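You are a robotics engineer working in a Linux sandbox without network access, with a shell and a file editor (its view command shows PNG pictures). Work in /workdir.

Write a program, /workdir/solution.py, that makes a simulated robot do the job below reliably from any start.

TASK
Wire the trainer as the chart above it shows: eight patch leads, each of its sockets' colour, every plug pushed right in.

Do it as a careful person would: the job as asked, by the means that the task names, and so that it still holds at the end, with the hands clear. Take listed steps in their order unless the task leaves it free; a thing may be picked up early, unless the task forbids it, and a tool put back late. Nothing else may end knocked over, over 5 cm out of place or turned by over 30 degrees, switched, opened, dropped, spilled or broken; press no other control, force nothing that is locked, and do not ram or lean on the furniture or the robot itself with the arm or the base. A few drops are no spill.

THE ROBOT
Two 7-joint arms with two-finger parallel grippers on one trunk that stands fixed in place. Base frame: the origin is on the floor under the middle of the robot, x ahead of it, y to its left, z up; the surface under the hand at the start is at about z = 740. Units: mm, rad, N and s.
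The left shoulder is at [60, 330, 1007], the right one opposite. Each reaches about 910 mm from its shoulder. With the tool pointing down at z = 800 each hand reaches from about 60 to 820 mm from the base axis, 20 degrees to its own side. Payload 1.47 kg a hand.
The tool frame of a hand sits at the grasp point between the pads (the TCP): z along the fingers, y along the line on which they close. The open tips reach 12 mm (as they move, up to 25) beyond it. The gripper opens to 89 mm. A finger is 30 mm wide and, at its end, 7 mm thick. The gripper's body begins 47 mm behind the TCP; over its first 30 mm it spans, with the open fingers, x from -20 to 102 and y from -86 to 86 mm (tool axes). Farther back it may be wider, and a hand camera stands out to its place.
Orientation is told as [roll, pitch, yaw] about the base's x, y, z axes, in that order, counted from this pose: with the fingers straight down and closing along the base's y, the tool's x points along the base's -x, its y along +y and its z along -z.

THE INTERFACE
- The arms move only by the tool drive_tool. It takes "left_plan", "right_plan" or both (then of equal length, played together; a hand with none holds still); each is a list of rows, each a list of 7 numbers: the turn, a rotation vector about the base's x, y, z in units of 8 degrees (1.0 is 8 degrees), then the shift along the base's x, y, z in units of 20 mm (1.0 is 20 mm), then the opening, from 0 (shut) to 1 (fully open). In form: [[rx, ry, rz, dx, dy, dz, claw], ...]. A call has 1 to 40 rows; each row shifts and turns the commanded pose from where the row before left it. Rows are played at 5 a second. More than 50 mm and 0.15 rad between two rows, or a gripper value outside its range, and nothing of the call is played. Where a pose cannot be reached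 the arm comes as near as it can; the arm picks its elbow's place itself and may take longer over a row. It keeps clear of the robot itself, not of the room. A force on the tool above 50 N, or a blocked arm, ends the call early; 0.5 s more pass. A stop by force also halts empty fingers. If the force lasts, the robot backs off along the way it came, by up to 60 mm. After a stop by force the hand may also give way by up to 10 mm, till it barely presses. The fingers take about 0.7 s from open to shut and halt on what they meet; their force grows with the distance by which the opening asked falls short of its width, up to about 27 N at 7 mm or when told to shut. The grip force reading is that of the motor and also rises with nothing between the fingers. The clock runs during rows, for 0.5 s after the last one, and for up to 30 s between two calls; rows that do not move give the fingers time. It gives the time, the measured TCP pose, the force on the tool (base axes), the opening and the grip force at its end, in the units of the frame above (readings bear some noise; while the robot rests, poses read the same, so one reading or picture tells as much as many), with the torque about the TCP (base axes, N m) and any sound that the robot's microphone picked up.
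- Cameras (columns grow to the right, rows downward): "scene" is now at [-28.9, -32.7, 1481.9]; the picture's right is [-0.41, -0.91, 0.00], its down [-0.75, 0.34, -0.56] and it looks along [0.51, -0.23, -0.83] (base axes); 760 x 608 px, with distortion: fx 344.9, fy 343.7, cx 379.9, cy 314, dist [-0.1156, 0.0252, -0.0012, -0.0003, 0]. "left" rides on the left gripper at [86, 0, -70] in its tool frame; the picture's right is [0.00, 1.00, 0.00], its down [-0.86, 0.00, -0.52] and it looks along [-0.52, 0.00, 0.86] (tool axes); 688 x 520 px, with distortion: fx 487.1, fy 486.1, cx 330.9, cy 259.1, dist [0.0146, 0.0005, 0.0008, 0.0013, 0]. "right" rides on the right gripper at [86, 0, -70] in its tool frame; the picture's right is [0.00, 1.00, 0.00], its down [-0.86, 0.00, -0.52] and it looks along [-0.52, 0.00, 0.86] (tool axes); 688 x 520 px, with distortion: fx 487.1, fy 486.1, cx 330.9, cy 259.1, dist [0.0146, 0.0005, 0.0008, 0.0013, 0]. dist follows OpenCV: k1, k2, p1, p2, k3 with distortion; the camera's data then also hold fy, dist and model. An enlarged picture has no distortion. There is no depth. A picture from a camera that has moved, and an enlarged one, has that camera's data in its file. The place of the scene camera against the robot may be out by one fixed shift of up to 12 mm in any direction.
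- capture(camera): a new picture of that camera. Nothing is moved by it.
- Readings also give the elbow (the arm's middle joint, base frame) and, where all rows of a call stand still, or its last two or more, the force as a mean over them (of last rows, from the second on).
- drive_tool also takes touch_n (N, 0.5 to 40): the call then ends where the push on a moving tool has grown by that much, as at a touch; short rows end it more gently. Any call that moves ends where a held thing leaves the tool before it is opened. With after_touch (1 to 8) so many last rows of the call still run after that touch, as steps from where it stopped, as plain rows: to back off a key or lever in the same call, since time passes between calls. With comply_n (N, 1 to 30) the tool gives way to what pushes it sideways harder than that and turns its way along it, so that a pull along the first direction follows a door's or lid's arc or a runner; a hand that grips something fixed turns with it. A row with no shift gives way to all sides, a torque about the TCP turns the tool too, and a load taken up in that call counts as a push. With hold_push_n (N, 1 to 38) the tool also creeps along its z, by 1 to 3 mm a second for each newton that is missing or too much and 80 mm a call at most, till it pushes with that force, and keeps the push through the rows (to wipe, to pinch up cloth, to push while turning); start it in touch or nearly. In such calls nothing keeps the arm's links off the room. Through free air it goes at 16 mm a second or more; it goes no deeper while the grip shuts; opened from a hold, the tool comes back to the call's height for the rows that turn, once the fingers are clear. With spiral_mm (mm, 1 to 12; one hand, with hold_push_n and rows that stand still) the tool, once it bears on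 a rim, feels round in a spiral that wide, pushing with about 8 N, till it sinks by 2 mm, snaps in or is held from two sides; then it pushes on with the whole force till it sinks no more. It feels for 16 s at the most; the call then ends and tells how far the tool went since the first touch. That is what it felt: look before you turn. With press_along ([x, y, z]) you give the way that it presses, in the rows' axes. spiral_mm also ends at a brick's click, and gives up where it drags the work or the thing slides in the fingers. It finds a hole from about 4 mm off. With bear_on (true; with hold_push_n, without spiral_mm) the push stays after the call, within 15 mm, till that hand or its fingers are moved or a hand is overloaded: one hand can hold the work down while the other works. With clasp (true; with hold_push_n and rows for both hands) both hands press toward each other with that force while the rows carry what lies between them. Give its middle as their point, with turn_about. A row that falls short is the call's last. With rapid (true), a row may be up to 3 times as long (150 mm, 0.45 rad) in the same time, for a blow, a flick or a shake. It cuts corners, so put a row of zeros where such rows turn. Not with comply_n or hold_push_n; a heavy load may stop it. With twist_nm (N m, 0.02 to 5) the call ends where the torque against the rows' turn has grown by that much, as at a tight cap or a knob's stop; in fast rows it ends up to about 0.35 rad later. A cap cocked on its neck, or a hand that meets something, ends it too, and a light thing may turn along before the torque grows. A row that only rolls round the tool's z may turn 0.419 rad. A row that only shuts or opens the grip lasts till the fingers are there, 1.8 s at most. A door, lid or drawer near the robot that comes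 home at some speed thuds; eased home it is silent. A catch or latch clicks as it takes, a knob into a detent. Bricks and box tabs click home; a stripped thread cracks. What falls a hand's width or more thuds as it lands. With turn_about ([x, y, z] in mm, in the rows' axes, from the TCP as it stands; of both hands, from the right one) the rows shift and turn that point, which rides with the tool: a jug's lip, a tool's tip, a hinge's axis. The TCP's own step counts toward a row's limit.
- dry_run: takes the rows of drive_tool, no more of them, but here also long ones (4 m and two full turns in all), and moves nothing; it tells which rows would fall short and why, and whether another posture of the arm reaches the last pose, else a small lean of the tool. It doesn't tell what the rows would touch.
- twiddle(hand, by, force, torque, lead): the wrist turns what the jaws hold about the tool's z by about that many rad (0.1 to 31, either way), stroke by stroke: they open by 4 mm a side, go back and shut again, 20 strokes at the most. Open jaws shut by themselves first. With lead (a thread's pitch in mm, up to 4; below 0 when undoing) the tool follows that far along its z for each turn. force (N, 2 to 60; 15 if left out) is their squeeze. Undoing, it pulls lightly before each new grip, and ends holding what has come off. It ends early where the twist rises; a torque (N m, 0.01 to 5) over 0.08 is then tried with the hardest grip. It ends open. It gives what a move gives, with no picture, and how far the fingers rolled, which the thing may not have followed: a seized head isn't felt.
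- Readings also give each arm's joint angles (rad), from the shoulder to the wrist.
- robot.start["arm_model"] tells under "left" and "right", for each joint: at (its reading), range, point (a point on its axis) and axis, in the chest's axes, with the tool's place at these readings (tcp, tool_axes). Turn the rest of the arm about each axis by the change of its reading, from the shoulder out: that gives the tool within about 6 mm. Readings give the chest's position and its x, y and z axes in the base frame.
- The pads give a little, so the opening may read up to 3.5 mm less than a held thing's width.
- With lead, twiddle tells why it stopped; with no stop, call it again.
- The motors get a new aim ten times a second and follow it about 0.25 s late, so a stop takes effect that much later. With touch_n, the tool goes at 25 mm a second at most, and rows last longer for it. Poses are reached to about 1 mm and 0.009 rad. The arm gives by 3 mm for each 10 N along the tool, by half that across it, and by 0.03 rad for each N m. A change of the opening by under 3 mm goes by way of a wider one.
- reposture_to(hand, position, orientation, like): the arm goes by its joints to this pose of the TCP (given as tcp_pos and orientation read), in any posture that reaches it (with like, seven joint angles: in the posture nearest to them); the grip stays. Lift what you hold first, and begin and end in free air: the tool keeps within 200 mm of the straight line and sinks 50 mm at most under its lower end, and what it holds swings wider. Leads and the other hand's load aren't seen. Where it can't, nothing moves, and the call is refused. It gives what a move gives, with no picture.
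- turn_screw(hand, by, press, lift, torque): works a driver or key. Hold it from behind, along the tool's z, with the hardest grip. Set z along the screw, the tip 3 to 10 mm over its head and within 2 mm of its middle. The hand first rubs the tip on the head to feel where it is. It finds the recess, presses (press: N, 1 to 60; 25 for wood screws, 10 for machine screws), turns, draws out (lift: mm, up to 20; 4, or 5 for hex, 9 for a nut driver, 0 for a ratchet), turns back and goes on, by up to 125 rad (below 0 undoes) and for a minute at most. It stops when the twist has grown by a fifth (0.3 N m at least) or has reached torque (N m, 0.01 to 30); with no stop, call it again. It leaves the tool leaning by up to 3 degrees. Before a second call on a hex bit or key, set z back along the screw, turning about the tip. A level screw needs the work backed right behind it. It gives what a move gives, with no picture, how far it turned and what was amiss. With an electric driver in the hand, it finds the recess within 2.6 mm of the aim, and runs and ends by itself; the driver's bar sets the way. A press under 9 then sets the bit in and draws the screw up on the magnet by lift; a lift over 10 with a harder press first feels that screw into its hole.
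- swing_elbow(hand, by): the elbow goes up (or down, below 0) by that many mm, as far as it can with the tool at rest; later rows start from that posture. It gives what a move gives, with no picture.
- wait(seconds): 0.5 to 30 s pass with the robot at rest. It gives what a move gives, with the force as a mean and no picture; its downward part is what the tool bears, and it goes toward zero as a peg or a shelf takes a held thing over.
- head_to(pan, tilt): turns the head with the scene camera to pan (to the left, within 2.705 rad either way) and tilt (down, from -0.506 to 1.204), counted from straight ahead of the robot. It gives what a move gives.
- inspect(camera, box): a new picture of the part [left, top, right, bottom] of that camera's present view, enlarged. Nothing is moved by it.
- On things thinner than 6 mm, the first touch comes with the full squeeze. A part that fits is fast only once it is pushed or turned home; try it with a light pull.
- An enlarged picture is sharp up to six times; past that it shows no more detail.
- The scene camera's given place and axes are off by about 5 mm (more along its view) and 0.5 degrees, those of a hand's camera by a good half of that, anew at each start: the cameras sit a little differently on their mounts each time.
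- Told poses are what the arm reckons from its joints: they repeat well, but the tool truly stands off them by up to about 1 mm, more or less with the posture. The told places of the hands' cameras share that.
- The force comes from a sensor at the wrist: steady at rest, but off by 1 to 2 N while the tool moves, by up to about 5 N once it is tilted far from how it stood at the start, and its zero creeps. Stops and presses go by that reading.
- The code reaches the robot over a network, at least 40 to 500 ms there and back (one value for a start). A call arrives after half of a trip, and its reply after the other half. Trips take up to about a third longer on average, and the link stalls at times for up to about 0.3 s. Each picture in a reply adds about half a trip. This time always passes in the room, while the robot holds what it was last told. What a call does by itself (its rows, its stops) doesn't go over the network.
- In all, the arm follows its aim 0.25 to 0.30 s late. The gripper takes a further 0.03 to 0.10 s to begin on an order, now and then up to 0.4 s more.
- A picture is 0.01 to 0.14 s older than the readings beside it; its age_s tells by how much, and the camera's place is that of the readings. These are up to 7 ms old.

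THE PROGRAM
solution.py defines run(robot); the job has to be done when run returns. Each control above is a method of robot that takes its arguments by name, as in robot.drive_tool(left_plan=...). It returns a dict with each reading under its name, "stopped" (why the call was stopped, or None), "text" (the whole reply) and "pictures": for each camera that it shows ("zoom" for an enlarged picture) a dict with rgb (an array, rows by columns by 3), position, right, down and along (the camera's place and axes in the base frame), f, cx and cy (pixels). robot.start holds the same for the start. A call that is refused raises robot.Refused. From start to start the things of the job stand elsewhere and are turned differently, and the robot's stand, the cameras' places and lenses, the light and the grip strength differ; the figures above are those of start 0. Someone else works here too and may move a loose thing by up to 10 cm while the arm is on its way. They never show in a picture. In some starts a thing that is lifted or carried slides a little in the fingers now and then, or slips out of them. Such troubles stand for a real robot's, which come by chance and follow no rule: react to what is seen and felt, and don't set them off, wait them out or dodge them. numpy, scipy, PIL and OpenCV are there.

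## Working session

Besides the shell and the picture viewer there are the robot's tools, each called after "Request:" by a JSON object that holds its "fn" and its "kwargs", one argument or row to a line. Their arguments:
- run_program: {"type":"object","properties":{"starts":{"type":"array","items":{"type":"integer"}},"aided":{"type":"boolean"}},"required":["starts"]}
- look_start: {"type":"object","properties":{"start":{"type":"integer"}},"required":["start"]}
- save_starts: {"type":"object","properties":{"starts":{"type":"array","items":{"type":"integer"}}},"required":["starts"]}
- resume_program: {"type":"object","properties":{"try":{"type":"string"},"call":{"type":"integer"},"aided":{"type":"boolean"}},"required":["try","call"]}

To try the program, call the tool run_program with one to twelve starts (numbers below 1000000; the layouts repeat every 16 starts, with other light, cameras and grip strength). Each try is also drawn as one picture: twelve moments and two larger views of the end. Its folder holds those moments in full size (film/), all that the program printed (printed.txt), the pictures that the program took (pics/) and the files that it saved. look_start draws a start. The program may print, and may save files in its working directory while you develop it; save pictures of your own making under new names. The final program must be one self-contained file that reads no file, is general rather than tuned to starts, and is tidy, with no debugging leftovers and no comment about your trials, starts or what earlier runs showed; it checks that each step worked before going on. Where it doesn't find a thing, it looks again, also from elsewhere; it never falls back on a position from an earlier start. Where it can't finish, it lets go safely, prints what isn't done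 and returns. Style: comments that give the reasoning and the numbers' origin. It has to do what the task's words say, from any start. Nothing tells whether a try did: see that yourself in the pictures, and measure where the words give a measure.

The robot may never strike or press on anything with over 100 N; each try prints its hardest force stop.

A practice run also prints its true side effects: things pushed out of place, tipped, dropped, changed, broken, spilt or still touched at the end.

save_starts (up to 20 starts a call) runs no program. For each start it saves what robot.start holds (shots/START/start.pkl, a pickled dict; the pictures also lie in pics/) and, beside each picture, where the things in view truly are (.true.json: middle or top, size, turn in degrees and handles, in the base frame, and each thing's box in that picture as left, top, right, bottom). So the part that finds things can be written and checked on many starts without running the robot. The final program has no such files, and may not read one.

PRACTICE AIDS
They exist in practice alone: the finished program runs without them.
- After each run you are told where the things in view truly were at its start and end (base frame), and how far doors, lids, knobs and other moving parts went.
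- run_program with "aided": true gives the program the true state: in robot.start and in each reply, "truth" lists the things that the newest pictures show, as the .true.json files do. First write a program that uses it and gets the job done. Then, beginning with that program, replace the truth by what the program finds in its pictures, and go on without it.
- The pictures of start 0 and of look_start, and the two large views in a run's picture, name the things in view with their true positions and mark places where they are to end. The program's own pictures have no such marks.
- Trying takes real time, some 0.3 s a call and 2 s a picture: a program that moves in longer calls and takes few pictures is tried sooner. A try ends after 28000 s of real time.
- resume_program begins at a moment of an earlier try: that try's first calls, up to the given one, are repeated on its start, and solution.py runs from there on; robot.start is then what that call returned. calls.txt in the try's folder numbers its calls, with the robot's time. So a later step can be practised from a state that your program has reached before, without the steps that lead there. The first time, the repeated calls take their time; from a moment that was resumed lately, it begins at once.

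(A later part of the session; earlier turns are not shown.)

Request:
{"fn": "run_program", "kwargs": {
  "starts": [60,61,62,63,64,65,66,67,68,69,70,71]
}}

```text
start 60: the program ran to its end; ended at 1344 s after 651 calls; force stops 0; side effects: none; picture: runs/021_start60/film.png
truly, at the start (base frame, mm): red patch lead middle [555.0, 348.0, 743.0]; red plug middle [535.0, 249.0, 746.0], turned -1.0 degrees; red plug middle [573.0, 249.0, 746.0], turned -1.0 degrees; blue patch lead middle [769.0, 314.0, 743.0]; blue plug middle [805.0, 220.0, 746.0], turned 32.0 degrees; blue plug middle [837.0, 239.0, 746.0], turned 32.0 degrees; yellow patch lead middle [464.0, 285.0, 743.0]; yellow plug middle [434.0, 188.0, 746.0], turned -6.0 degrees; yellow plug middle [472.0, 184.0, 746.0], turned -6.0 degrees; yellow patch lead middle [572.0, -266.0, 745.0]; yellow plug middle [542.0, -170.0, 746.0], turned 3.0 degrees; yellow plug middle [580.0, -168.0, 746.0], turned 3.0 degrees; yellow patch lead middle [625.0, 332.0, 743.0]; yellow plug middle [625.0, 230.0, 746.0], turned 11.0 degrees; yellow plug middle [662.0, 237.0, 746.0], turned 11.0 degrees; green patch lead middle [576.0, -379.0, 743.0]
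truly, at the end (base frame, mm): red patch lead middle [567.0, 145.0, 872.0]; red plug middle [678.0, 157.0, 867.0], turned -57.0 degrees; red plug middle [618.0, 115.0, 808.0], turned 98.0 degrees; blue patch lead middle [593.0, 97.0, 886.0]; blue plug middle [618.0, 157.0, 807.0], turned 98.0 degrees; blue plug middle [678.0, 115.0, 867.0], turned -111.0 degrees; yellow patch lead middle [573.0, 68.0, 859.0]; yellow plug middle [678.0, 73.0, 868.0], turned -38.0 degrees; yellow plug middle [618.0, 31.0, 808.0], turned 98.0 degrees; yellow patch lead middle [610.0, -5.0, 856.0]; yellow plug middle [618.0, -53.0, 808.0], turned 96.0 degrees; yellow plug middle [678.0, 31.0, 867.0], turned -71.0 degrees; yellow patch lead middle [586.0, 4.0, 865.0]; yellow plug middle [618.0, 73.0, 807.0], turned 99.0 degrees; yellow plug middle [678.0, -11.0, 867.0], turned 102.0 degrees; green patch lead middle [635.0, -130.0, 857.0]
All eight leads are in.

start 61: the program ran to its end; ended at 1269 s after 596 calls; force stops 0; side effects: none; picture: runs/021_start61/film.png
truly, at the start (base frame, mm): red patch lead middle [458.0, 539.0, 745.0]; red plug middle [421.0, 443.0, 746.0], turned -6.0 degrees; red plug middle [459.0, 439.0, 746.0], turned -6.0 degrees; blue patch lead middle [609.0, 690.0, 743.0]; blue plug middle [599.0, 589.0, 746.0], turned 5.0 degrees; blue plug middle [637.0, 593.0, 746.0], turned 5.0 degrees; yellow patch lead middle [388.0, 627.0, 743.0]; yellow plug middle [392.0, 526.0, 746.0], turned 13.0 degrees; yellow plug middle [429.0, 535.0, 746.0], turned 13.0 degrees; yellow patch lead middle [445.0, 99.0, 745.0]; yellow plug middle [403.0, 190.0, 746.0], turned 13.0 degrees; yellow plug middle [440.0, 198.0, 746.0], turned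 13.0 degrees; yellow patch lead middle [531.0, 620.0, 743.0]; yellow plug middle [516.0, 520.0, 746.0], turned 3.0 degrees; yellow plug middle [554.0, 521.0, 746.0], turned 3.0 degrees; green patch lead middle [522.0, 2.0, 743.0]
truly, at the end (base frame, mm): red patch lead middle [474.0, 442.0, 888.0]; red plug middle [518.0, 415.0, 808.0], turned 98.0 degrees; red plug middle [578.0, 457.0, 867.0], turned 108.0 degrees; blue patch lead middle [481.0, 411.0, 880.0]; blue plug middle [518.0, 457.0, 807.0], turned 98.0 degrees; blue plug middle [578.0, 415.0, 868.0], turned 98.0 degrees; yellow patch lead middle [481.0, 311.0, 877.0]; yellow plug middle [518.0, 373.0, 808.0], turned 98.0 degrees; yellow plug middle [578.0, 289.0, 867.0], turned 98.0 degrees; yellow patch lead middle [476.0, 286.0, 877.0]; yellow plug middle [578.0, 331.0, 868.0], turned -44.0 degrees; yellow plug middle [518.0, 247.0, 808.0], turned 115.0 degrees; yellow patch lead middle [471.0, 357.0, 879.0]; yellow plug middle [518.0, 331.0, 807.0], turned 97.0 degrees; yellow plug middle [578.0, 373.0, 867.0], turned 98.0 degrees; green patch lead middle [481.0, 250.0, 881.0]
All eight leads are in.

start 62: the program ran to its end; ended at 2002 s after 1118 calls; force stops 0; side effects: none; picture: runs/021_start62/film.png
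truly, at the start (base frame, mm): red patch lead middle [274.0, 150.0, 743.0]; red plug middle [326.0, 66.0, 746.0], turned 39.0 degrees; red plug middle [355.0, 89.0, 746.0], turned 39.0 degrees; blue patch lead middle [544.0, 298.0, 743.0]; blue plug middle [530.0, 197.0, 746.0], turned 2.0 degrees; blue plug middle [567.0, 199.0, 746.0], turned 2.0 degrees; yellow patch lead middle [289.0, 306.0, 743.0]; yellow plug middle [271.0, 206.0, 746.0], turned 1.0 degrees; yellow plug middle [309.0, 206.0, 746.0], turned 1.0 degrees; yellow patch lead middle [354.0, -367.0, 743.0]; yellow plug middle [333.0, -268.0, 746.0], turned 1.0 degrees; yellow plug middle [371.0, -267.0, 746.0], turned 1.0 degrees; yellow patch lead middle [397.0, 269.0, 743.0]; yellow plug middle [402.0, 168.0, 746.0], turned 14.0 degrees; yellow plug middle [439.0, 177.0, 746.0], turned 14.0 degrees; green patch lead middle [356.0, -443.0, 744.0]
truly, at the end (base frame, mm): red patch lead middle [378.0, 42.0, 875.0]; red plug middle [478.0, 57.0, 868.0], turned 34.0 degrees; red plug middle [418.0, 15.0, 807.0], turned 80.0 degrees; blue patch lead middle [376.0, 37.0, 878.0]; blue plug middle [478.0, 15.0, 868.0], turned 13.0 degrees; blue plug middle [418.0, 57.0, 807.0], turned 81.0 degrees; yellow patch lead middle [368.0, -79.0, 835.0]; yellow plug middle [427.0, -137.0, 811.0], turned 9.0 degrees; yellow plug middle [418.0, -27.0, 807.0], turned 91.0 degrees; yellow patch lead middle [388.0, -82.0, 862.0]; yellow plug middle [418.0, -153.0, 807.0], turned 114.0 degrees; yellow plug middle [478.0, -69.0, 867.0], turned -164.0 degrees; yellow patch lead middle [376.0, -112.0, 864.0]; yellow plug middle [418.0, -69.0, 807.0], turned 91.0 degrees; yellow plug middle [478.0, -111.0, 867.0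], turned 117.0 degrees; green patch lead middle [379.0, -153.0, 875.0]
Not done: no plug in upper socket 3 (counted from the left). Last trouble: the left hand was stopped: stopped in row 2 (left hand): the held thing left the tool; the commanded pose is now the measured one.

start 63: the program ran to its end; ended at 1568 s after 843 calls; force stops 0; side effects: none; picture: runs/021_start63/film.png
truly, at the start (base frame, mm): red patch lead middle [556.0, 409.0, 743.0]; red plug middle [494.0, 328.0, 746.0], turned -27.0 degrees; red plug middle [528.0, 311.0, 746.0], turned -27.0 degrees; blue patch lead middle [845.0, 514.0, 743.0]; blue plug middle [780.0, 436.0, 746.0], turned -29.0 degrees; blue plug middle [813.0, 417.0, 746.0], turned -30.0 degrees; yellow patch lead middle [501.0, 512.0, 743.0]; yellow plug middle [443.0, 429.0, 746.0], turned -24.0 degrees; yellow plug middle [477.0, 413.0, 746.0], turned -24.0 degrees; yellow patch lead middle [625.0, -190.0, 743.0]; yellow plug middle [606.0, -90.0, 746.0], turned 0.0 degrees; yellow plug middle [644.0, -90.0, 746.0], turned 0.0 degrees; yellow patch lead middle [714.0, 486.0, 743.0]; yellow plug middle [690.0, 388.0, 746.0], turned -3.0 degrees; yellow plug middle [728.0, 386.0, 746.0], turned -3.0 degrees; green patch lead middle [546.0, -224.0, 743.0]
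truly, at the end (base frame, mm): red patch lead middle [569.0, 292.0, 871.0]; red plug middle [678.0, 307.0, 868.0], turned -18.0 degrees; red plug middle [618.0, 265.0, 808.0], turned 99.0 degrees; blue patch lead middle [643.0, 270.0, 875.0]; blue plug middle [677.0, 265.0, 869.0], turned -149.0 degrees; blue plug middle [618.0, 307.0, 808.0], turned 98.0 degrees; yellow patch lead middle [568.0, 212.0, 871.0]; yellow plug middle [678.0, 223.0, 867.0], turned -46.0 degrees; yellow plug middle [618.0, 181.0, 807.0], turned 98.0 degrees; yellow patch lead middle [622.0, 129.0, 857.0]; yellow plug middle [618.0, 97.0, 807.0], turned 114.0 degrees; yellow plug middle [678.0, 181.0, 867.0], turned -109.0 degrees; yellow patch lead middle [583.0, 158.0, 875.0]; yellow plug middle [618.0, 223.0, 807.0], turned 98.0 degrees; yellow plug middle [678.0, 139.0, 868.0], turned 70.0 degrees; green patch lead middle [616.0, 126.0, 860.0]
All eight leads are in.

start 64: the program ran to its end; ended at 1505 s after 721 calls; force stops 0; side effects: none; picture: runs/021_start64/film.png
truly, at the start (base frame, mm): red patch lead middle [367.0, 0.0, 744.0]; red plug middle [345.0, -101.0, 746.0], turned 6.0 degrees; red plug middle [383.0, -97.0, 746.0], turned 6.0 degrees; blue patch lead middle [701.0, 43.0, 743.0]; blue plug middle [629.0, -29.0, 746.0], turned -35.0 degrees; blue plug middle [660.0, -50.0, 746.0], turned -35.0 degrees; yellow patch lead middle [354.0, 91.0, 743.0]; yellow plug middle [341.0, -9.0, 746.0], turned 3.0 degrees; yellow plug middle [378.0, -7.0, 746.0], turned 3.0 degrees; yellow patch lead middle [384.0, -494.0, 743.0]; yellow plug middle [358.0, -397.0, 746.0], turned 4.0 degrees; yellow plug middle [396.0, -394.0, 746.0],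 turned 4.0 degrees; yellow patch lead middle [515.0, 109.0, 743.0]; yellow plug middle [469.0, 19.0, 746.0], turned -17.0 degrees; yellow plug middle [505.0, 8.0, 746.0], turned -17.0 degrees; green patch lead middle [330.0, -461.0, 748.0]
truly, at the end (base frame, mm): red patch lead middle [428.0, -131.0, 866.0]; red plug middle [468.0, -135.0, 808.0], turned -113.0 degrees; red plug middle [528.0, -93.0, 867.0], turned 110.0 degrees; blue patch lead middle [432.0, -142.0, 879.0]; blue plug middle [468.0, -93.0, 808.0], turned 99.0 degrees; blue plug middle [528.0, -135.0, 868.0], turned 98.0 degrees; yellow patch lead middle [426.0, -231.0, 871.0]; yellow plug middle [468.0, -177.0, 807.0], turned 68.0 degrees; yellow plug middle [528.0, -261.0, 867.0], turned 19.0 degrees; yellow patch lead middle [451.0, -226.0, 854.0]; yellow plug middle [468.0, -303.0, 807.0], turned 115.0 degrees; yellow plug middle [528.0, -219.0, 867.0], turned 43.0 degrees; yellow patch lead middle [418.0, -195.0, 873.0]; yellow plug middle [528.0, -177.0, 868.0], turned -50.0 degrees; yellow plug middle [468.0, -219.0, 808.0], turned 98.0 degrees; green patch lead middle [428.0, -321.0, 885.0]
All eight leads are in.

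start 65: the program ran to its end; ended at 1184 s after 660 calls; force stops 0; side effects: none; picture: runs/021_start65/film.png
truly, at the start (base frame, mm): red patch lead middle [349.0, 257.0, 746.0]; red plug middle [290.0, 174.0, 746.0], turned -6.0 degrees; red plug middle [328.0, 171.0, 746.0], turned -6.0 degrees; blue patch lead middle [659.0, 348.0, 743.0]; blue plug middle [583.0, 281.0, 746.0], turned -38.0 degrees; blue plug middle [613.0, 258.0, 746.0], turned -38.0 degrees; yellow patch lead middle [292.0, 348.0, 743.0]; yellow plug middle [290.0, 246.0, 746.0], turned 9.0 degrees; yellow plug middle [327.0, 252.0, 746.0], turned 9.0 degrees; yellow patch lead middle [481.0, -362.0, 743.0]; yellow plug middle [459.0, -263.0, 746.0], turned 1.0 degrees; yellow plug middle [497.0, -262.0, 746.0], turned 1.0 degrees; yellow patch lead middle [459.0, 325.0, 743.0]; yellow plug middle [458.0, 223.0, 746.0], turned 10.0 degrees; yellow plug middle [495.0, 230.0, 746.0], turned 10.0 degrees; green patch lead middle [395.0, -300.0, 743.0]
truly, at the end (base frame, mm): red patch lead middle [423.0, 131.0, 882.0]; red plug middle [528.0, 157.0, 867.0], turned -82.0 degrees; red plug middle [468.0, 115.0, 807.0], turned 98.0 degrees; blue patch lead middle [433.0, 106.0, 876.0]; blue plug middle [468.0, 157.0, 808.0], turned 98.0 degrees; blue plug middle [528.0, 115.0, 867.0], turned 98.0 degrees; yellow patch lead middle [430.0, 17.0, 873.0]; yellow plug middle [468.0, 73.0, 808.0], turned 98.0 degrees; yellow plug middle [528.0, -11.0, 868.0], turned 65.0 degrees; yellow patch lead middle [431.0, 9.0, 868.0]; yellow plug middle [468.0, -53.0, 808.0], turned 115.0 degrees; yellow plug middle [528.0, 31.0, 867.0], turned 115.0 degrees; yellow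 patch lead middle [434.0, 53.0, 896.0]; yellow plug middle [468.0, 31.0, 807.0], turned 99.0 degrees; yellow plug middle [528.0, 73.0, 867.0], turned -115.0 degrees; green patch lead middle [422.0, -80.0, 870.0]
All eight leads are in.

start 66: the program ran to its end; ended at 1213 s after 705 calls; force stops 0; side effects: none; picture: runs/021_start66/film.png
truly, at the start (base frame, mm): red patch lead middle [354.0, 766.0, 743.0]; red plug middle [329.0, 668.0, 746.0], turned -4.0 degrees; red plug middle [367.0, 666.0, 746.0], turned -4.0 degrees; blue patch lead middle [528.0, 797.0, 743.0]; blue plug middle [531.0, 696.0, 746.0], turned 13.0 degrees; blue plug middle [568.0, 704.0, 746.0], turned 13.0 degrees; yellow patch lead middle [292.0, 680.0, 743.0]; yellow plug middle [242.0, 592.0, 746.0], turned -19.0 degrees; yellow plug middle [278.0, 579.0, 746.0], turned -19.0 degrees; yellow patch lead middle [401.0, 182.0, 747.0]; yellow plug middle [339.0, 263.0, 746.0], turned 11.0 degrees; yellow plug middle [376.0, 270.0, 746.0], turned 11.0 degrees; yellow patch lead middle [464.0, 752.0, 743.0]; yellow plug middle [444.0, 653.0, 746.0], turned -1.0 degrees; yellow plug middle [482.0, 653.0, 746.0], turned -1.0 degrees; green patch lead middle [424.0, 71.0, 743.0]
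truly, at the end (base frame, mm): red patch lead middle [369.0, 541.0, 875.0]; red plug middle [418.0, 515.0, 807.0], turned 98.0 degrees; red plug middle [478.0, 557.0, 867.0], turned 98.0 degrees; blue patch lead middle [382.0, 508.0, 878.0]; blue plug middle [418.0, 557.0, 808.0], turned 98.0 degrees; blue plug middle [478.0, 515.0, 867.0], turned 97.0 degrees; yellow patch lead middle [374.0, 465.0, 853.0]; yellow plug middle [418.0, 431.0, 807.0], turned 98.0 degrees; yellow plug middle [478.0, 473.0, 867.0], turned 98.0 degrees; yellow patch lead middle [405.0, 425.0, 862.0]; yellow plug middle [418.0, 347.0, 808.0], turned 116.0 degrees; yellow plug middle [478.0, 431.0, 867.0], turned -115.0 degrees; yellow patch lead middle [382.0, 399.0, 863.0]; yellow plug middle [418.0, 473.0, 807.0], turned 98.0 degrees; yellow plug middle [478.0, 389.0, 867.0], turned 98.0 degrees; green patch lead middle [383.0, 300.0, 876.0]
All eight leads are in.

start 67: the program ran to its end; ended at 1222 s after 646 calls; force stops 0; side effects: none; picture: runs/021_start67/film.png
truly, at the start (base frame, mm): red patch lead middle [504.0, 397.0, 743.0]; red plug middle [471.0, 301.0, 746.0], turned -9.0 degrees; red plug middle [508.0, 296.0, 746.0], turned -9.0 degrees; blue patch lead middle [732.0, 543.0, 743.0]; blue plug middle [699.0, 447.0, 746.0], turned -8.0 degrees; blue plug middle [736.0, 442.0, 746.0], turned -8.0 degrees; yellow patch lead middle [537.0, 495.0, 744.0]; yellow plug middle [500.0, 401.0, 746.0], turned -14.0 degrees; yellow plug middle [534.0, 395.0, 746.0], turned -10.0 degrees; yellow patch lead middle [511.0, -97.0, 743.0]; yellow plug middle [521.0, 4.0, 746.0], turned -16.0 degrees; yellow plug middle [557.0, -7.0, 746.0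], turned -16.0 degrees; yellow patch lead middle [584.0, 472.0, 743.0]; yellow plug middle [602.0, 373.0, 746.0], turned 19.0 degrees; yellow plug middle [637.0, 386.0, 746.0], turned 22.0 degrees; green patch lead middle [617.0, -169.0, 743.0]
truly, at the end (base frame, mm): red patch lead middle [570.0, 297.0, 867.0]; red plug middle [678.0, 307.0, 868.0], turned -18.0 degrees; red plug middle [618.0, 265.0, 808.0], turned 98.0 degrees; blue patch lead middle [584.0, 254.0, 875.0]; blue plug middle [618.0, 307.0, 808.0], turned 98.0 degrees; blue plug middle [678.0, 265.0, 867.0], turned 108.0 degrees; yellow patch lead middle [586.0, 154.0, 866.0]; yellow plug middle [618.0, 223.0, 808.0], turned 98.0 degrees; yellow plug middle [678.0, 139.0, 868.0], turned 102.0 degrees; yellow patch lead middle [603.0, 150.0, 862.0]; yellow plug middle [618.0, 97.0, 807.0], turned 112.0 degrees; yellow plug middle [678.0, 181.0, 867.0], turned 69.0 degrees; yellow patch lead middle [598.0, 175.0, 907.0]; yellow plug middle [618.0, 181.0, 808.0], turned 98.0 degrees; yellow plug middle [678.0, 223.0, 867.0], turned -148.0 degrees; green patch lead middle [573.0, 69.0, 868.0]
All eight leads are in.

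start 68: the program ran to its end; ended at 1071 s after 575 calls; force stops 0; side effects: none; picture: runs/021_start68/film.png
truly, at the start (base frame, mm): red patch lead middle [469.0, 352.0, 745.0]; red plug middle [443.0, 263.0, 746.0], turned -18.0 degrees; red plug middle [468.0, 250.0, 746.0], turned -21.0 degrees; blue patch lead middle [628.0, 492.0, 743.0]; blue plug middle [583.0, 401.0, 746.0], turned -16.0 degrees; blue plug middle [619.0, 391.0, 746.0], turned -16.0 degrees; yellow patch lead middle [343.0, 355.0, 743.0]; yellow plug middle [344.0, 254.0, 746.0], turned 11.0 degrees; yellow plug middle [381.0, 261.0, 746.0], turned 11.0 degrees; yellow patch lead middle [533.0, -272.0, 743.0]; yellow plug middle [504.0, -175.0, 746.0], turned 6.0 degrees; yellow plug middle [542.0, -171.0, 746.0], turned 6.0 degrees; yellow patch lead middle [414.0, 440.0, 743.0]; yellow plug middle [418.0, 339.0, 746.0], turned 13.0 degrees; yellow plug middle [455.0, 348.0, 746.0], turned 13.0 degrees; green patch lead middle [442.0, -129.0, 748.0]
truly, at the end (base frame, mm): red patch lead middle [473.0, 236.0, 865.0]; red plug middle [518.0, 215.0, 807.0], turned 98.0 degrees; red plug middle [578.0, 257.0, 867.0], turned 99.0 degrees; blue patch lead middle [483.0, 206.0, 877.0]; blue plug middle [518.0, 257.0, 808.0], turned 98.0 degrees; blue plug middle [578.0, 215.0, 868.0], turned 97.0 degrees; yellow patch lead middle [471.0, 162.0, 867.0]; yellow plug middle [578.0, 173.0, 867.0], turned 13.0 degrees; yellow plug middle [518.0, 131.0, 808.0], turned 99.0 degrees; yellow patch lead middle [473.0, 100.0, 879.0]; yellow plug middle [578.0, 131.0, 868.0], turned -97.0 degrees; yellow plug middle [518.0, 47.0, 807.0], turned 114.0 degrees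; yellow patch lead middle [484.0, 104.0, 862.0]; yellow plug middle [518.0, 173.0, 808.0], turned 98.0 degrees; yellow plug middle [578.0, 89.0, 867.0], turned 97.0 degrees; green patch lead middle [486.0, 19.0, 857.0]
All eight leads are in.

start 69: the program ran to its end; ended at 1065 s after 581 calls; force stops 1, the hardest at 50 N; side effects: none; picture: runs/021_start69/film.png
truly, at the start (base frame, mm): red patch lead middle [282.0, 276.0, 743.0]; red plug middle [332.0, 188.0, 746.0], turned 40.0 degrees; red plug middle [361.0, 212.0, 746.0], turned 40.0 degrees; blue patch lead middle [661.0, 397.0, 743.0]; blue plug middle [634.0, 299.0, 746.0], turned -5.0 degrees; blue plug middle [672.0, 296.0, 746.0], turned -5.0 degrees; yellow patch lead middle [291.0, 438.0, 743.0]; yellow plug middle [282.0, 337.0, 746.0], turned 6.0 degrees; yellow plug middle [320.0, 340.0, 746.0], turned 6.0 degrees; yellow patch lead middle [471.0, -316.0, 743.0]; yellow plug middle [457.0, -216.0, 746.0], turned -3.0 degrees; yellow plug middle [495.0, -218.0, 746.0], turned -3.0 degrees; yellow patch lead middle [459.0, 392.0, 743.0]; yellow plug middle [417.0, 300.0, 746.0], turned -14.0 degrees; yellow plug middle [453.0, 291.0, 746.0], turned -14.0 degrees; green patch lead middle [402.0, -225.0, 743.0]
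truly, at the end (base frame, mm): red patch lead middle [419.0, 198.0, 868.0]; red plug middle [528.0, 207.0, 867.0], turned -45.0 degrees; red plug middle [468.0, 165.0, 807.0], turned 99.0 degrees; blue patch lead middle [430.0, 177.0, 902.0]; blue plug middle [468.0, 207.0, 807.0], turned 99.0 degrees; blue plug middle [528.0, 165.0, 867.0], turned -165.0 degrees; yellow patch lead middle [426.0, 83.0, 888.0]; yellow plug middle [528.0, 123.0, 868.0], turned -64.0 degrees; yellow plug middle [468.0, 81.0, 807.0], turned 98.0 degrees; yellow patch lead middle [435.0, 65.0, 868.0]; yellow plug middle [468.0, -3.0, 808.0], turned 115.0 degrees; yellow plug middle [528.0, 81.0, 867.0], turned 115.0 degrees; yellow patch lead middle [433.0, 56.0, 868.0]; yellow plug middle [468.0, 123.0, 807.0], turned 99.0 degrees; yellow plug middle [528.0, 39.0, 867.0], turned 98.0 degrees; green patch lead middle [433.0, 4.0, 878.0]
All eight leads are in.

start 70: the program ran to its end; ended at 1061 s after 598 calls; force stops 0; side effects: none; picture: runs/021_start70/film.png
truly, at the start (base frame, mm): red patch lead middle [412.0, 214.0, 743.0]; red plug middle [348.0, 136.0, 746.0], turned -28.0 degrees; red plug middle [382.0, 118.0, 746.0], turned -28.0 degrees; blue patch lead middle [567.0, 324.0, 743.0]; blue plug middle [541.0, 226.0, 746.0], turned -4.0 degrees; blue plug middle [579.0, 223.0, 746.0], turned -4.0 degrees; yellow patch lead middle [309.0, 367.0, 743.0]; yellow plug middle [319.0, 266.0, 746.0], turned 17.0 degrees; yellow plug middle [356.0, 277.0, 746.0], turned 16.0 degrees; yellow patch lead middle [401.0, -272.0, 745.0]; yellow plug middle [351.0, -187.0, 746.0], turned 24.0 degrees; yellow plug middle [386.0, -172.0, 746.0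], turned 23.0 degrees; yellow patch lead middle [390.0, 304.0, 743.0]; yellow plug middle [362.0, 205.0, 746.0], turned 1.0 degrees; yellow plug middle [401.0, 206.0, 746.0], turned 1.0 degrees; green patch lead middle [412.0, -374.0, 744.0]
truly, at the end (base frame, mm): red patch lead middle [418.0, 94.0, 870.0]; red plug middle [528.0, 107.0, 868.0], turned -44.0 degrees; red plug middle [468.0, 65.0, 808.0], turned 98.0 degrees; blue patch lead middle [433.0, 58.0, 878.0]; blue plug middle [468.0, 107.0, 807.0], turned 98.0 degrees; blue plug middle [528.0, 65.0, 867.0], turned 98.0 degrees; yellow patch lead middle [423.0, -1.0, 893.0]; yellow plug middle [468.0, -19.0, 807.0], turned 98.0 degrees; yellow plug middle [528.0, 23.0, 867.0], turned 64.0 degrees; yellow patch lead middle [426.0, -64.0, 873.0]; yellow plug middle [528.0, -19.0, 868.0], turned -97.0 degrees; yellow plug middle [468.0, -103.0, 808.0], turned 115.0 degrees; yellow patch lead middle [433.0, -41.0, 878.0]; yellow plug middle [468.0, 23.0, 808.0], turned 99.0 degrees; yellow plug middle [528.0, -61.0, 867.0], turned 65.0 degrees; green patch lead middle [433.0, -98.0, 876.0]
All eight leads are in.

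start 71: the program ran to its end; ended at 1271 s after 699 calls; force stops 0; side effects: none; picture: runs/021_start71/film.png
truly, at the start (base frame, mm): red patch lead middle [298.0, 391.0, 743.0]; red plug middle [308.0, 291.0, 746.0], turned 17.0 degrees; red plug middle [344.0, 301.0, 746.0], turned 17.0 degrees; blue patch lead middle [655.0, 499.0, 743.0]; blue plug middle [615.0, 406.0, 746.0], turned -12.0 degrees; blue plug middle [652.0, 398.0, 746.0], turned -12.0 degrees; yellow patch lead middle [381.0, 473.0, 743.0]; yellow plug middle [379.0, 372.0, 746.0], turned 10.0 degrees; yellow plug middle [416.0, 378.0, 746.0], turned 10.0 degrees; yellow patch lead middle [300.0, -67.0, 743.0]; yellow plug middle [334.0, 28.0, 746.0], turned -31.0 degrees; yellow plug middle [367.0, 8.0, 746.0], turned -31.0 degrees; yellow patch lead middle [497.0, 478.0, 743.0]; yellow plug middle [487.0, 377.0, 746.0], turned 5.0 degrees; yellow plug middle [524.0, 380.0, 746.0], turned 5.0 degrees; green patch lead middle [432.0, -161.0, 743.0]
truly, at the end (base frame, mm): red patch lead middle [419.0, 300.0, 867.0]; red plug middle [528.0, 307.0, 867.0], turned -44.0 degrees; red plug middle [468.0, 265.0, 807.0], turned 98.0 degrees; blue patch lead middle [433.0, 257.0, 878.0]; blue plug middle [468.0, 307.0, 807.0], turned 99.0 degrees; blue plug middle [528.0, 265.0, 867.0], turned 97.0 degrees; yellow patch lead middle [423.0, 189.0, 891.0]; yellow plug middle [528.0, 223.0, 867.0], turned 16.0 degrees; yellow plug middle [468.0, 181.0, 808.0], turned 98.0 degrees; yellow patch lead middle [427.0, 151.0, 877.0]; yellow plug middle [528.0, 181.0, 867.0], turned -134.0 degrees; yellow plug middle [468.0, 97.0, 808.0], turned 114.0 degrees; yellow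 patch lead middle [431.0, 157.0, 863.0]; yellow plug middle [468.0, 223.0, 808.0], turned 99.0 degrees; yellow plug middle [528.0, 139.0, 867.0], turned 97.0 degrees; green patch lead middle [423.0, 70.0, 863.0]
All eight leads are in.
```

```bash
cd /workdir; for s in 60 61 62 63 64 65 66 67 68 69 70 71; do echo "== $s"; grep -E "SETBACK|\] berth|move plug|pull cord|cord overhead|passed its limit|pop" runs/021_start$s/log.txt | cut -c1-190; done
```

```text
== 60
[150 324s 587r] SETBACK the pin didn't go into socket 13
[350 747s 1365r] berth green [-236.49 -153.99    6.5 ] [-0.43 -0.9   0.  ] to [-195.  -208.     6.5] [-0. -1.  0.] (90, 0, 19.0, 26.0) 0.6427957464486996
[420 901s 1628r] berth yellow [-196.81  -96.64    6.5 ] [-0.77 -0.64  0.  ] to [-165.   265.     6.5] [0. 1. 0.] (90, 0, 19.0, 26.0) 1.1312858526245382
[569 1220s 2141r] berth blue [-210.29   -7.27    6.5 ] [-0.16 -0.99  0.  ] to [-216.    -19.37    6.5 ] [-0.5  -0.87  0.  ] (90, 0, 19.0, 26.0) 5.230117287923977
== 61
[237 513s 860r] move plug green [ 140.21 -262.03    6.5 ] to [ -70.  -255.     6.5] [-0.33  0.95  0.  ] (75, -18, 19.0, 36.8) 2.4526924331559843
[249 551s 923r] SETBACK a lead had to be moved first
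[405 878s 1459r] berth yellow [-180.52  168.16    6.5 ] [-0.11  0.99  0.  ] to [-165.   208.     6.5] [-0.  1.  0.] (90, 0, 19.0, 26.0) 0.5039809307110004
[507 1101s 1838r] move plug blue [-188.62  309.67    6.5 ] to [-150.   349.     6.5] [-0.  1.  0.] (90, 0, 8, 26.0) 0.0
[519 1131s 1880r] SETBACK the free blue plug couldn't be taken as it lay
== 62
[140 302s 516r] SETBACK the yellow plug isn't where it was
[148 321s 542r] berth yellow [-150.69 -281.11    6.5 ] [ 0.26 -0.97  0.  ] to [-195.  -250.     6.5] [ 0. -1.  0.] (75, 0, 19.0, 18.5) 2.1457189342304717
[346 692s 1249r] berth green [-180.   -168.85    6.5 ] [-0.17 -0.98  0.  ] to [-195.  -208.     6.5] [ 0. -1.  0.] (90, 18, 19.0, 36.8) 1.9946063626509214
[426 835s 1492r] berth yellow [-191.42  241.33    6.5 ] [-0.2   0.98  0.  ] to [-216.   -118.37    6.5 ] [-0.5  -0.87  0.  ] (90, 0, 19.0, 18.5) 6.4286993632843
[446 889s 1643r] SETBACK the yellow plug slipped out of the fingers
[469 927s 1701r] pull cord yellow [-160.    75.     1.5] to [-195.   -34.     6.5] [ 0. -1.  0.] (90, 0, np.int64(0), 26.0) 0.0
[477 958s 1761r] SETBACK the free yellow plug couldn't be taken as it lay
[499 996s 1804r] pull cord yellow [-177.    92.     1.5] to [-195.   -34.     6.5] [ 0. -1.  0.] (90, 0, np.int64(0), 26.0) 0.734725203517624
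[508 1028s 1871r] SETBACK the free yellow plug couldn't be taken as it lay
[531 1066s 1918r] pull cord yellow [-175.    81.     1.5] to [-205.87  133.57    6.5 ] [-0.26  0.97  0.  ] (90, 0, np.int64(0), 26.0) 0.3727323686984719
[540 1096s 1977r] SETBACK the free yellow plug couldn't be taken as it lay
[593 1180s 2105r] SETBACK the free yellow plug couldn't be taken as it lay
[614 1207s 2135r] SETBACK the free yellow plug couldn't be taken as it lay
[635 1234s 2167r] SETBACK the free yellow plug couldn't be taken as it lay
[656 1261s 2200r] SETBACK the free yellow plug couldn't be taken as it lay
[677 1289s 2227r] SETBACK the free yellow plug couldn't be taken as it lay
[698 1316s 2256r] SETBACK the free yellow plug couldn't be taken as it lay
[719 1344s 2286r] SETBACK the free yellow plug couldn't be taken as it lay
[740 1373s 2320r] SETBACK the free yellow plug couldn't be taken as it lay
[761 1402s 2352r] SETBACK the free yellow plug couldn't be taken as it lay
[782 1430s 2384r] SETBACK the free yellow plug couldn't be taken as it lay
[803 1458s 2419r] SETBACK the free yellow plug couldn't be taken as it lay
[824 1485s 2456r] SETBACK the free yellow plug couldn't be taken as it lay
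[845 1526s 2509r] SETBACK no way to the red plug
[890 1617s 2628r] move plug blue [ 70.95 276.85   6.5 ] to [-70.  285.    6.5] [ 0.05 -1.    0.  ] (90, 0, 19.0, 26.0) 0.9372086593065172
[903 1656s 2681r] SETBACK a lead had to be moved first
[983 1811s 2987r] cord overhead [-151.25  152.36   -0.  ]
[1010 1861s 3108r] SETBACK the red plug sits badly in the fingers
[1027 1897s 3182r] SETBACK the left hand was stopped: stopped in row 2 (left hand): the held thing left the tool; the commanded pose is now the measured one
[1036 1914s 3210r] berth red [-204.89  -68.98    6.5 ] [-0.69 -0.73  0.  ] to [-195.   -82.     6.5] [ 0. -1.  0.] (90, 0, 19.0, 26.0) 1.2130490113777201
== 63
[131 263s 499r] berth yellow [-119.9 -247.2    6.5] [-0.51 -0.86  0.  ] to [-165.  -250.     6.5] [-0. -1.  0.] (90, 0, 19.0, 26.0) 0.6494173511849404
[184 348s 686r] SETBACK the pin didn't go into socket 3
[196 380s 753r] berth yellow [-205.92   84.83    6.5 ] [-0.03  1.    0.  ] to [-210.   109.     6.5] [0. 1. 0.] (90, 0, 19.0, 26.0) 0.6349200624210634
[272 527s 1053r] berth green [-110.13 -295.48    6.5 ] [-0.45 -0.89  0.  ] to [-150.  -307.     6.5] [-0. -1.  0.] (90, 0, 19.0, 26.0) 0.5905738731606973
[325 610s 1246r] SETBACK the pin didn't go into socket 5
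[328 619s 1269r] SETBACK the right hand was stopped: stopped in row 7 (right hand): the force on the tool changed by as much as was asked; the commanded pose now lies on the row's line, as f
[349 660s 1327r] move plug green [-110.73  -38.08    6.5 ] to [-180.  -277.     6.5] [-0. -1.  0.] (120, -18, 28, 36.8) 0.0
[362 693s 1403r] SETBACK the right hand was stopped: stopped in row 7 (right hand): the force on the tool changed by as much as was asked; the commanded pose now lies on the row's line, as f
[369 707s 1416r] move plug green [-123.72  -37.28    6.5 ] to [-186.   -271.37    6.5 ] [-0.5  -0.87  0.  ] (120, 0, 28, 18.5) 0.0
[379 732s 1465r] SETBACK the right hand was stopped: stopped in row 4 (right hand): the held thing left the tool; the commanded pose is now the measured one
[501 951s 1902r] berth green [-173.78 -157.33    6.5 ] [-0.52 -0.85  0.  ] to [-195.  -208.     6.5] [-0. -1.  0.] (90, 0, 19.0, 26.0) 0.5882052491071774
[584 1099s 2133r] SETBACK the fingers didn't close on the yellow lead alone
[591 1114s 2154r] berth yellow [-193.96  -55.33    6.5 ] [-0.34 -0.94  0.  ] to [-165.   280.     6.5] [0. 1. 0.] (90, 0, 19.0, 26.0) 0.43555228279556496
[610 1159s 2226r] SETBACK the fingers didn't close on the yellow lead alone
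[716 1341s 2536r] pull cord blue [151.  328.    1.5] to [-70.  255.    6.5] [-0.48 -0.88  0.  ] (75, 0, np.int64(-12), 26.0) 2.7290902153224845
[725 1376s 2577r] SETBACK a lead had to be moved first
== 64
[131 296s 492r] berth yellow [-212.46   53.59    6.5 ] [-0.3   0.95  0.  ] to [-216.    103.37    6.5 ] [-0.5   0.87  0.  ] (90, 0, 19.0, 26.0) 5.680793420036584
[300 625s 1149r] SETBACK the right hand was stopped: stopped in row 5 (right hand): the force on the tool changed by as much as was asked; the commanded pose now lies on the row's line, as f
[306 638s 1167r] berth green [-239.06 -186.48    6.5 ] [-0.81 -0.59  0.  ] to [-180.  -223.     6.5] [ 0. -1.  0.] (75, 0, 19.0, 26.0) 3.711178002394128
[331 684s 1271r] SETBACK the green plug sits badly in the fingers
[428 900s 1640r] pull cord yellow [-246.    50.     1.5] to [-150.   160.     6.5] [-0.  1.  0.] (90, 0, np.int64(0), 26.0) 0.6548371252756188
[437 934s 1708r] SETBACK the free yellow plug couldn't be taken as it lay
[443 948s 1731r] berth yellow [-203.31   75.03    6.5 ] [-0.79  0.61  0.  ] to [-150.   250.     6.5] [-0.  1.  0.] (90, 0, 19.0, 18.5) 1.1718586229658676
[522 1083s 1970r] move plug red [-188.05 -108.36    6.5 ] to [-190.    15.     6.5] [ 0.32 -0.95  0.  ] (90, 0, 19.0, 26.0) 0.9995336956669849
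[539 1128s 2022r] SETBACK a lead had to be moved first
[598 1244s 2172r] move plug blue [117.63 203.26   6.5 ] to [-70.  255.    6.5] [-0.57 -0.82  0.  ] (60, 35, 19.0, 39.5) 0.29987025993678834
[611 1282s 2212r] SETBACK a lead had to be moved first
[679 1421s 2428r] berth red [-158.5   206.77    6.5 ] [-0.43  0.9   0.  ] to [-165.   292.     6.5] [-0.  1.  0.] (90, 0, 19.0, 26.0) 0.317777875029135
== 65
[131 267s 476r] move plug yellow [-173.73 -219.07    6.5 ] to [-195.  -235.     6.5] [-0. -1.  0.] (90, 0, -2, 26.0) 0.7229141775730514
[145 295s 524r] SETBACK the free yellow plug couldn't be taken as it lay
[376 706s 1360r] berth yellow [-182.72  258.2     6.5 ] [0.04 1.   0.  ] to [-190.87  248.57    6.5 ] [-0.26  0.97  0.  ] (90, 0, 19.0, 18.5) 3.2825196626751483
[418 770s 1487r] berth yellow [-208.39  -95.23    6.5 ] [-0.3  -0.95  0.  ] to [-180.  -166.     6.5] [-0. -1.  0.] (90, 18, 19.0, 36.8) 5.765487710956607
[497 909s 1791r] move plug blue [ 72.32 263.8    6.5 ] to [-70.  255.    6.5] [-0.61 -0.79  0.  ] (90, 0, 19.0, 26.0) 0.5585900658413919
[510 941s 1843r] SETBACK a lead had to be moved first
[556 1028s 2002r] berth blue [-139.34  277.3     6.5 ] [0.18 0.98 0.  ] to [-210.   319.     6.5] [0. 1. 0.] (90, 0, 19.0, 26.0) 3.1759869163484225
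[580 1065s 2055r] SETBACK the fingers came down on something
[586 1077s 2067r] berth blue [-215.27  284.97    6.5 ] [-0.3   0.95  0.  ] to [-210.   319.     6.5] [0. 1. 0.] (75, 0, 19.0, 26.0) 2.577961039354671
== 66
[213 394s 740r] berth green [-160.89 -280.48    6.5 ] [ 0.01 -1.    0.  ] to [-160.87 -305.57    6.5 ] [-0.26 -0.97  0.  ] (90, 0, 19.0, 26.0) 3.421706653884141
[251 458s 867r] move plug green [  89.34 -237.69    6.5 ] to [ -70.  -255.     6.5] [-0.6  0.8  0. ] (75, 0, 19.0, 26.0) 1.9065502589440124
[264 492s 923r] SETBACK a lead had to be moved first
[305 577s 1086r] berth green [-148.8  -319.48    6.5 ] [ 0.05 -1.    0.  ] to [-186.     19.37    6.5 ] [-0.5   0.87  0.  ] (90, 0, 19.0, 26.0) 4.797439357389488
[347 651s 1273r] move plug green [-214.84 -129.53    6.5 ] to [-175.87 -206.57    6.5 ] [-0.26 -0.97  0.  ] (90, 0, 19.0, 26.0) 0.0
[359 675s 1298r] SETBACK no way to the green plug
[366 686s 1316r] move plug green [-214.73 -129.15    6.5 ] to [-175.87 -206.57    6.5 ] [-0.26 -0.97  0.  ] (90, 0, 28, 26.0) 0.01814533603992607
[377 710s 1338r] SETBACK no way to the green plug
[383 720s 1354r] move plug green [-214.5  -129.48    6.5 ] to [-216.    130.37    6.5 ] [-0.5   0.87  0.  ] (60, 0, 19.0, 26.0) 3.925881503962345
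[397 758s 1407r] SETBACK the free green plug couldn't be taken as it lay
[466 887s 1665r] berth yellow [-167.81  229.56    6.5 ] [-0.06  1.    0.  ] to [-205.87 -122.57    6.5 ] [-0.26 -0.97  0.  ] (90, -18, 19.0, 36.8) 4.889705107230626
== 67
[138 274s 519r] berth yellow [-114.   -252.37    6.5 ] [-0.51 -0.86  0.  ] to [-225.  -220.     6.5] [-0. -1.  0.] (75, 0, 19.0, 26.0) 0.881227047391838
[238 455s 890r] move plug green [  56.93 -223.6     6.5 ] to [ -70.  -255.     6.5] [-0.53  0.85  0.  ] (75, -18, 19.0, 36.8) 1.2850802758824922
[250 487s 941r] SETBACK a lead had to be moved first
[291 576s 1107r] berth green [-176.71 -267.73    6.5 ] [-0.07 -1.    0.  ] to [-150.  -334.     6.5] [-0. -1.  0.] (90, 0, 19.0, 26.0) 0.5065506424928681
[431 814s 1527r] berth yellow [-203.82 -120.05    6.5 ] [-0.22 -0.97  0.  ] to [-216.   -145.37    6.5 ] [-0.5  -0.87  0.  ] (90, 0, 19.0, 26.0) 4.142180814180073
[453 865s 1650r] SETBACK the left hand was stopped: stopped in row 7 (left hand): the force on the tool changed by as much as was asked; the commanded pose now lies on the row's line, as far
[459 879s 1675r] berth yellow [-216.33 -140.11    6.5 ] [-0.41 -0.91  0.  ] to [-225.   178.     6.5] [0. 1. 0.] (90, 0, 19.0, 26.0) 0.3611299077419483
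[530 1018s 1917r] move plug blue [ 40.98 277.41   6.5 ] to [-70.  285.    6.5] [-0.14 -0.99  0.  ] (90, 0, 19.0, 26.0) 0.0
[542 1044s 1956r] SETBACK a lead had to be moved first
== 68
[255 510s 951r] berth green [-115.43 -297.56    6.5 ] [-0.1  -0.99  0.  ] to [-150.  -349.     6.5] [-0. -1.  0.] (90, 0, 19.0, 26.0) 0.2037482710458224
[293 572s 1081r] berth green [-234.8  -124.55    6.5 ] [-0.99  0.12  0.  ] to [-195.  -208.     6.5] [-0. -1.  0.] (90, 0, 19.0, 26.0) 0.2594855520904534
[529 998s 1881r] berth red [-172.65  252.99    6.5 ] [-0.02  1.    0.  ] to [-150.   307.     6.5] [0. 1. 0.] (90, 0, 19.0, 26.0) 0.7963860978486412
== 69
[227 425s 779r] move plug green [  76.88 -278.3     6.5 ] to [ -70.  -285.     6.5] [-0.56  0.83  0.  ] (90, 0, 19.0, 26.0) 0.0
[240 458s 833r] SETBACK a lead had to be moved first
[506 959s 1744r] berth blue [-184.9    10.24    6.5 ] [-0.05 -1.    0.  ] to [-195.   -40.     6.5] [-0. -1.  0.] (90, 0, 19.0, 26.0) 3.8502440028231106
[517 978s 1776r]     drive_tool left 2.0s 4.7r [309.6  53.4 769.4] F [-0.2  0.6  2.1] w 12.0 q [-0.18  0.12  0.98  2.68  1.53  0.26  0.87] stopped in row 7 (left hand): the force on the tool
== 70
[384 684s 1286r] move plug yellow [-176.62  161.62    6.5 ] to [-195.   208.     6.5] [0. 1. 0.] (90, -18, 28, 36.8) 0.0
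[397 710s 1323r] SETBACK the free yellow plug couldn't be taken as it lay
[508 910s 1671r] pull cord blue [-165.   255.     1.5] to [-205.87  217.57    6.5 ] [-0.26  0.97  0.  ] (90, 0, np.int64(0), 26.0) 0.0
[518 936s 1713r] SETBACK the free blue plug couldn't be taken as it lay
[526 952s 1728r] berth blue [-200.24  203.92    6.5 ] [-0.41  0.91  0.  ] to [-150.   334.     6.5] [0. 1. 0.] (90, 0, 19.0, 26.0) 2.573492122101214
== 71
[172 316s 579r] move plug green [ 129.62 -262.75    6.5 ] to [ -70.  -345.     6.5] [-0.42  0.91  0.  ] (90, 0, 19.0, 26.0) 2.11436419957449
[185 353s 643r] SETBACK a lead had to be moved first
[229 448s 812r] pull cord green [-196.  -263.     1.5] to [-205.87 -200.57    6.5 ] [-0.26 -0.97  0.  ] (90, 0, np.int64(0), 26.0) 0.0
[234 460s 824r] SETBACK the fingers came down on something
[245 480s 854r] pull cord green [-190.  -223.     1.5] to [-205.87 -200.57    6.5 ] [-0.26 -0.97  0.  ] (90, 0, np.int64(0), 26.0) 0.5456410446334707
[248 492s 867r] SETBACK the fingers came down on something
[254 507s 888r] move plug green [-197.14 -269.32    6.5 ] to [-210.    67.     6.5] [0. 1. 0.] (90, 0, 8, 18.5) 1.7626175601294896
[267 542s 959r] SETBACK the free green plug couldn't be taken as it lay
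[341 682s 1227r] berth green [-156.35 -258.37    6.5 ] [-0.03 -1.    0.  ] to [-150.  -349.     6.5] [-0. -1.  0.] (90, 0, 19.0, 26.0) 0.3154737003688559
[388 752s 1350r] berth green [-160.83 -172.2     6.5 ] [-0.05 -1.    0.  ] to [-195.  -208.     6.5] [-0. -1.  0.] (90, 0, 19.0, 26.0) 0.32596547506323464
[500 933s 1709r] berth yellow [-211.02 -102.33    6.5 ] [-0.21 -0.98  0.  ] to [-195.  -166.     6.5] [-0. -1.  0.] (90, 0, 19.0, 26.0) 3.1144417572919942
[610 1136s 2034r] move plug blue [-189.2   258.58    6.5 ] to [-220.87  317.57    6.5 ] [-0.26  0.97  0.  ] (90, 0, -2, 18.5) 0.3132749430534969
[625 1164s 2073r] SETBACK the free blue plug couldn't be taken as it lay
```

```bash
cd /workdir && ls runs/021_start60/ | grep -v pkl; ls runs/021_start60/film; cat dev/mt.py
```

```text
calls.txt
err.txt
film
film.png
log.txt
pics
printed.txt
solution.py
00_0s.png
01_39s.png
02_89s.png
03_126s.png
04_193s.png
05_288s.png
06_452s.png
07_650s.png
08_854s.png
09_1002s.png
10_1175s.png
11_1344s.png
import sys, cv2, numpy as np
# montage: mt.py out cols width files...
out,cols,w=sys.argv[1],int(sys.argv[2]),int(sys.argv[3]); ims=[]
for f in sys.argv[4:]:
    im=cv2.imread(f); h=int(w*520/688); s=min(w/im.shape[1],h/im.shape[0])
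    im=cv2.resize(im,None,fx=s,fy=s,interpolation=cv2.INTER_AREA); c=np.zeros((h,w,3),np.uint8); c[:im.shape[0],:im.shape[1]]=im[:h,:w]
    cv2.putText(c,f.split('/')[-1][:-4],(4,14),0,0.5,(255,0,255),1); ims.append(c)
while len(ims)%cols: ims.append(np.zeros_like(ims[0]))
cv2.imwrite(out,np.vstack([np.hstack(ims[i:i+cols]) for i in range(0,len(ims),cols)]))
```

```bash
cd /workdir && cat dev/pv.py; for s in 60 61 62 63 64 65 66 67 68 69 70 71; do echo -n "$s: "; ls runs/021_start$s/c*.pkl | tail -1; done; ls runs/021_start60/pics | tail -3
```

```text
# pv.py cols width run:start:call ... -> tmp/a.png
exec(open('/workdir/dev/off.py').read())
c,w=int(sys.argv[1]),int(sys.argv[2]); ims=[]
for a in sys.argv[3:]:
    r,s,n=map(int,a.split(':'))
    fs=sorted(glob.glob(f'/workdir/runs/{r:03d}_start{s}/c*.pkl')); ns=[int(f[-8:-4]) for f in fs]; n=max(k for k in ns if k<=n)
    v,pose,b,st=load(r,n,s); im=v.rgb[...,::-1].copy()
    if pose is not None: im=im[::-1,::-1].copy()
    h=int(w*520/688); k=min(w/im.shape[1],h/im.shape[0]); im=cv2.resize(im,None,fx=k,fy=k,interpolation=cv2.INTER_AREA)
    o=np.zeros((h,w,3),np.uint8); o[:im.shape[0],:im.shape[1]]=im[:h,:w]; cv2.putText(o,f'{r}:{s}:{n}',(4,14),0,0.5,(0,0,255),1); ims.append(o)
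while len(ims)%c: ims.append(ims[0]*0)
cv2.imwrite('/workdir/tmp/a.png',np.vstack([np.hstack(ims[i:i+c]) for i in range(0,len(ims),c)]))
60: runs/021_start60/c0633.pkl
61: runs/021_start61/c0590.pkl
62: runs/021_start62/c1089.pkl
63: runs/021_start63/c0835.pkl
64: runs/021_start64/c0720.pkl
65: runs/021_start65/c0654.pkl
66: runs/021_start66/c0656.pkl
67: runs/021_start67/c0642.pkl
68: runs/021_start68/c0573.pkl
69: runs/021_start69/c0574.pkl
70: runs/021_start70/c0597.pkl
71: runs/021_start71/c0692.pkl
703_zoom.png
706_zoom.json
706_zoom.png
```

```bash
cd /workdir && python dev/mt.py tmp/a.png 3 640 $(for s in 60 61 63 64 65 66; do ls runs/021_start$s/pics/*zoom.png | sort -t/ -k4 -n | tail -1; done) && python dev/mt.py tmp/b.png 3 640 $(for s in 67 68 69 70 71 62; do ls runs/021_start$s/pics/*zoom.png | sort -t/ -k4 -n | tail -1; done)
```

```text
(no output)
```

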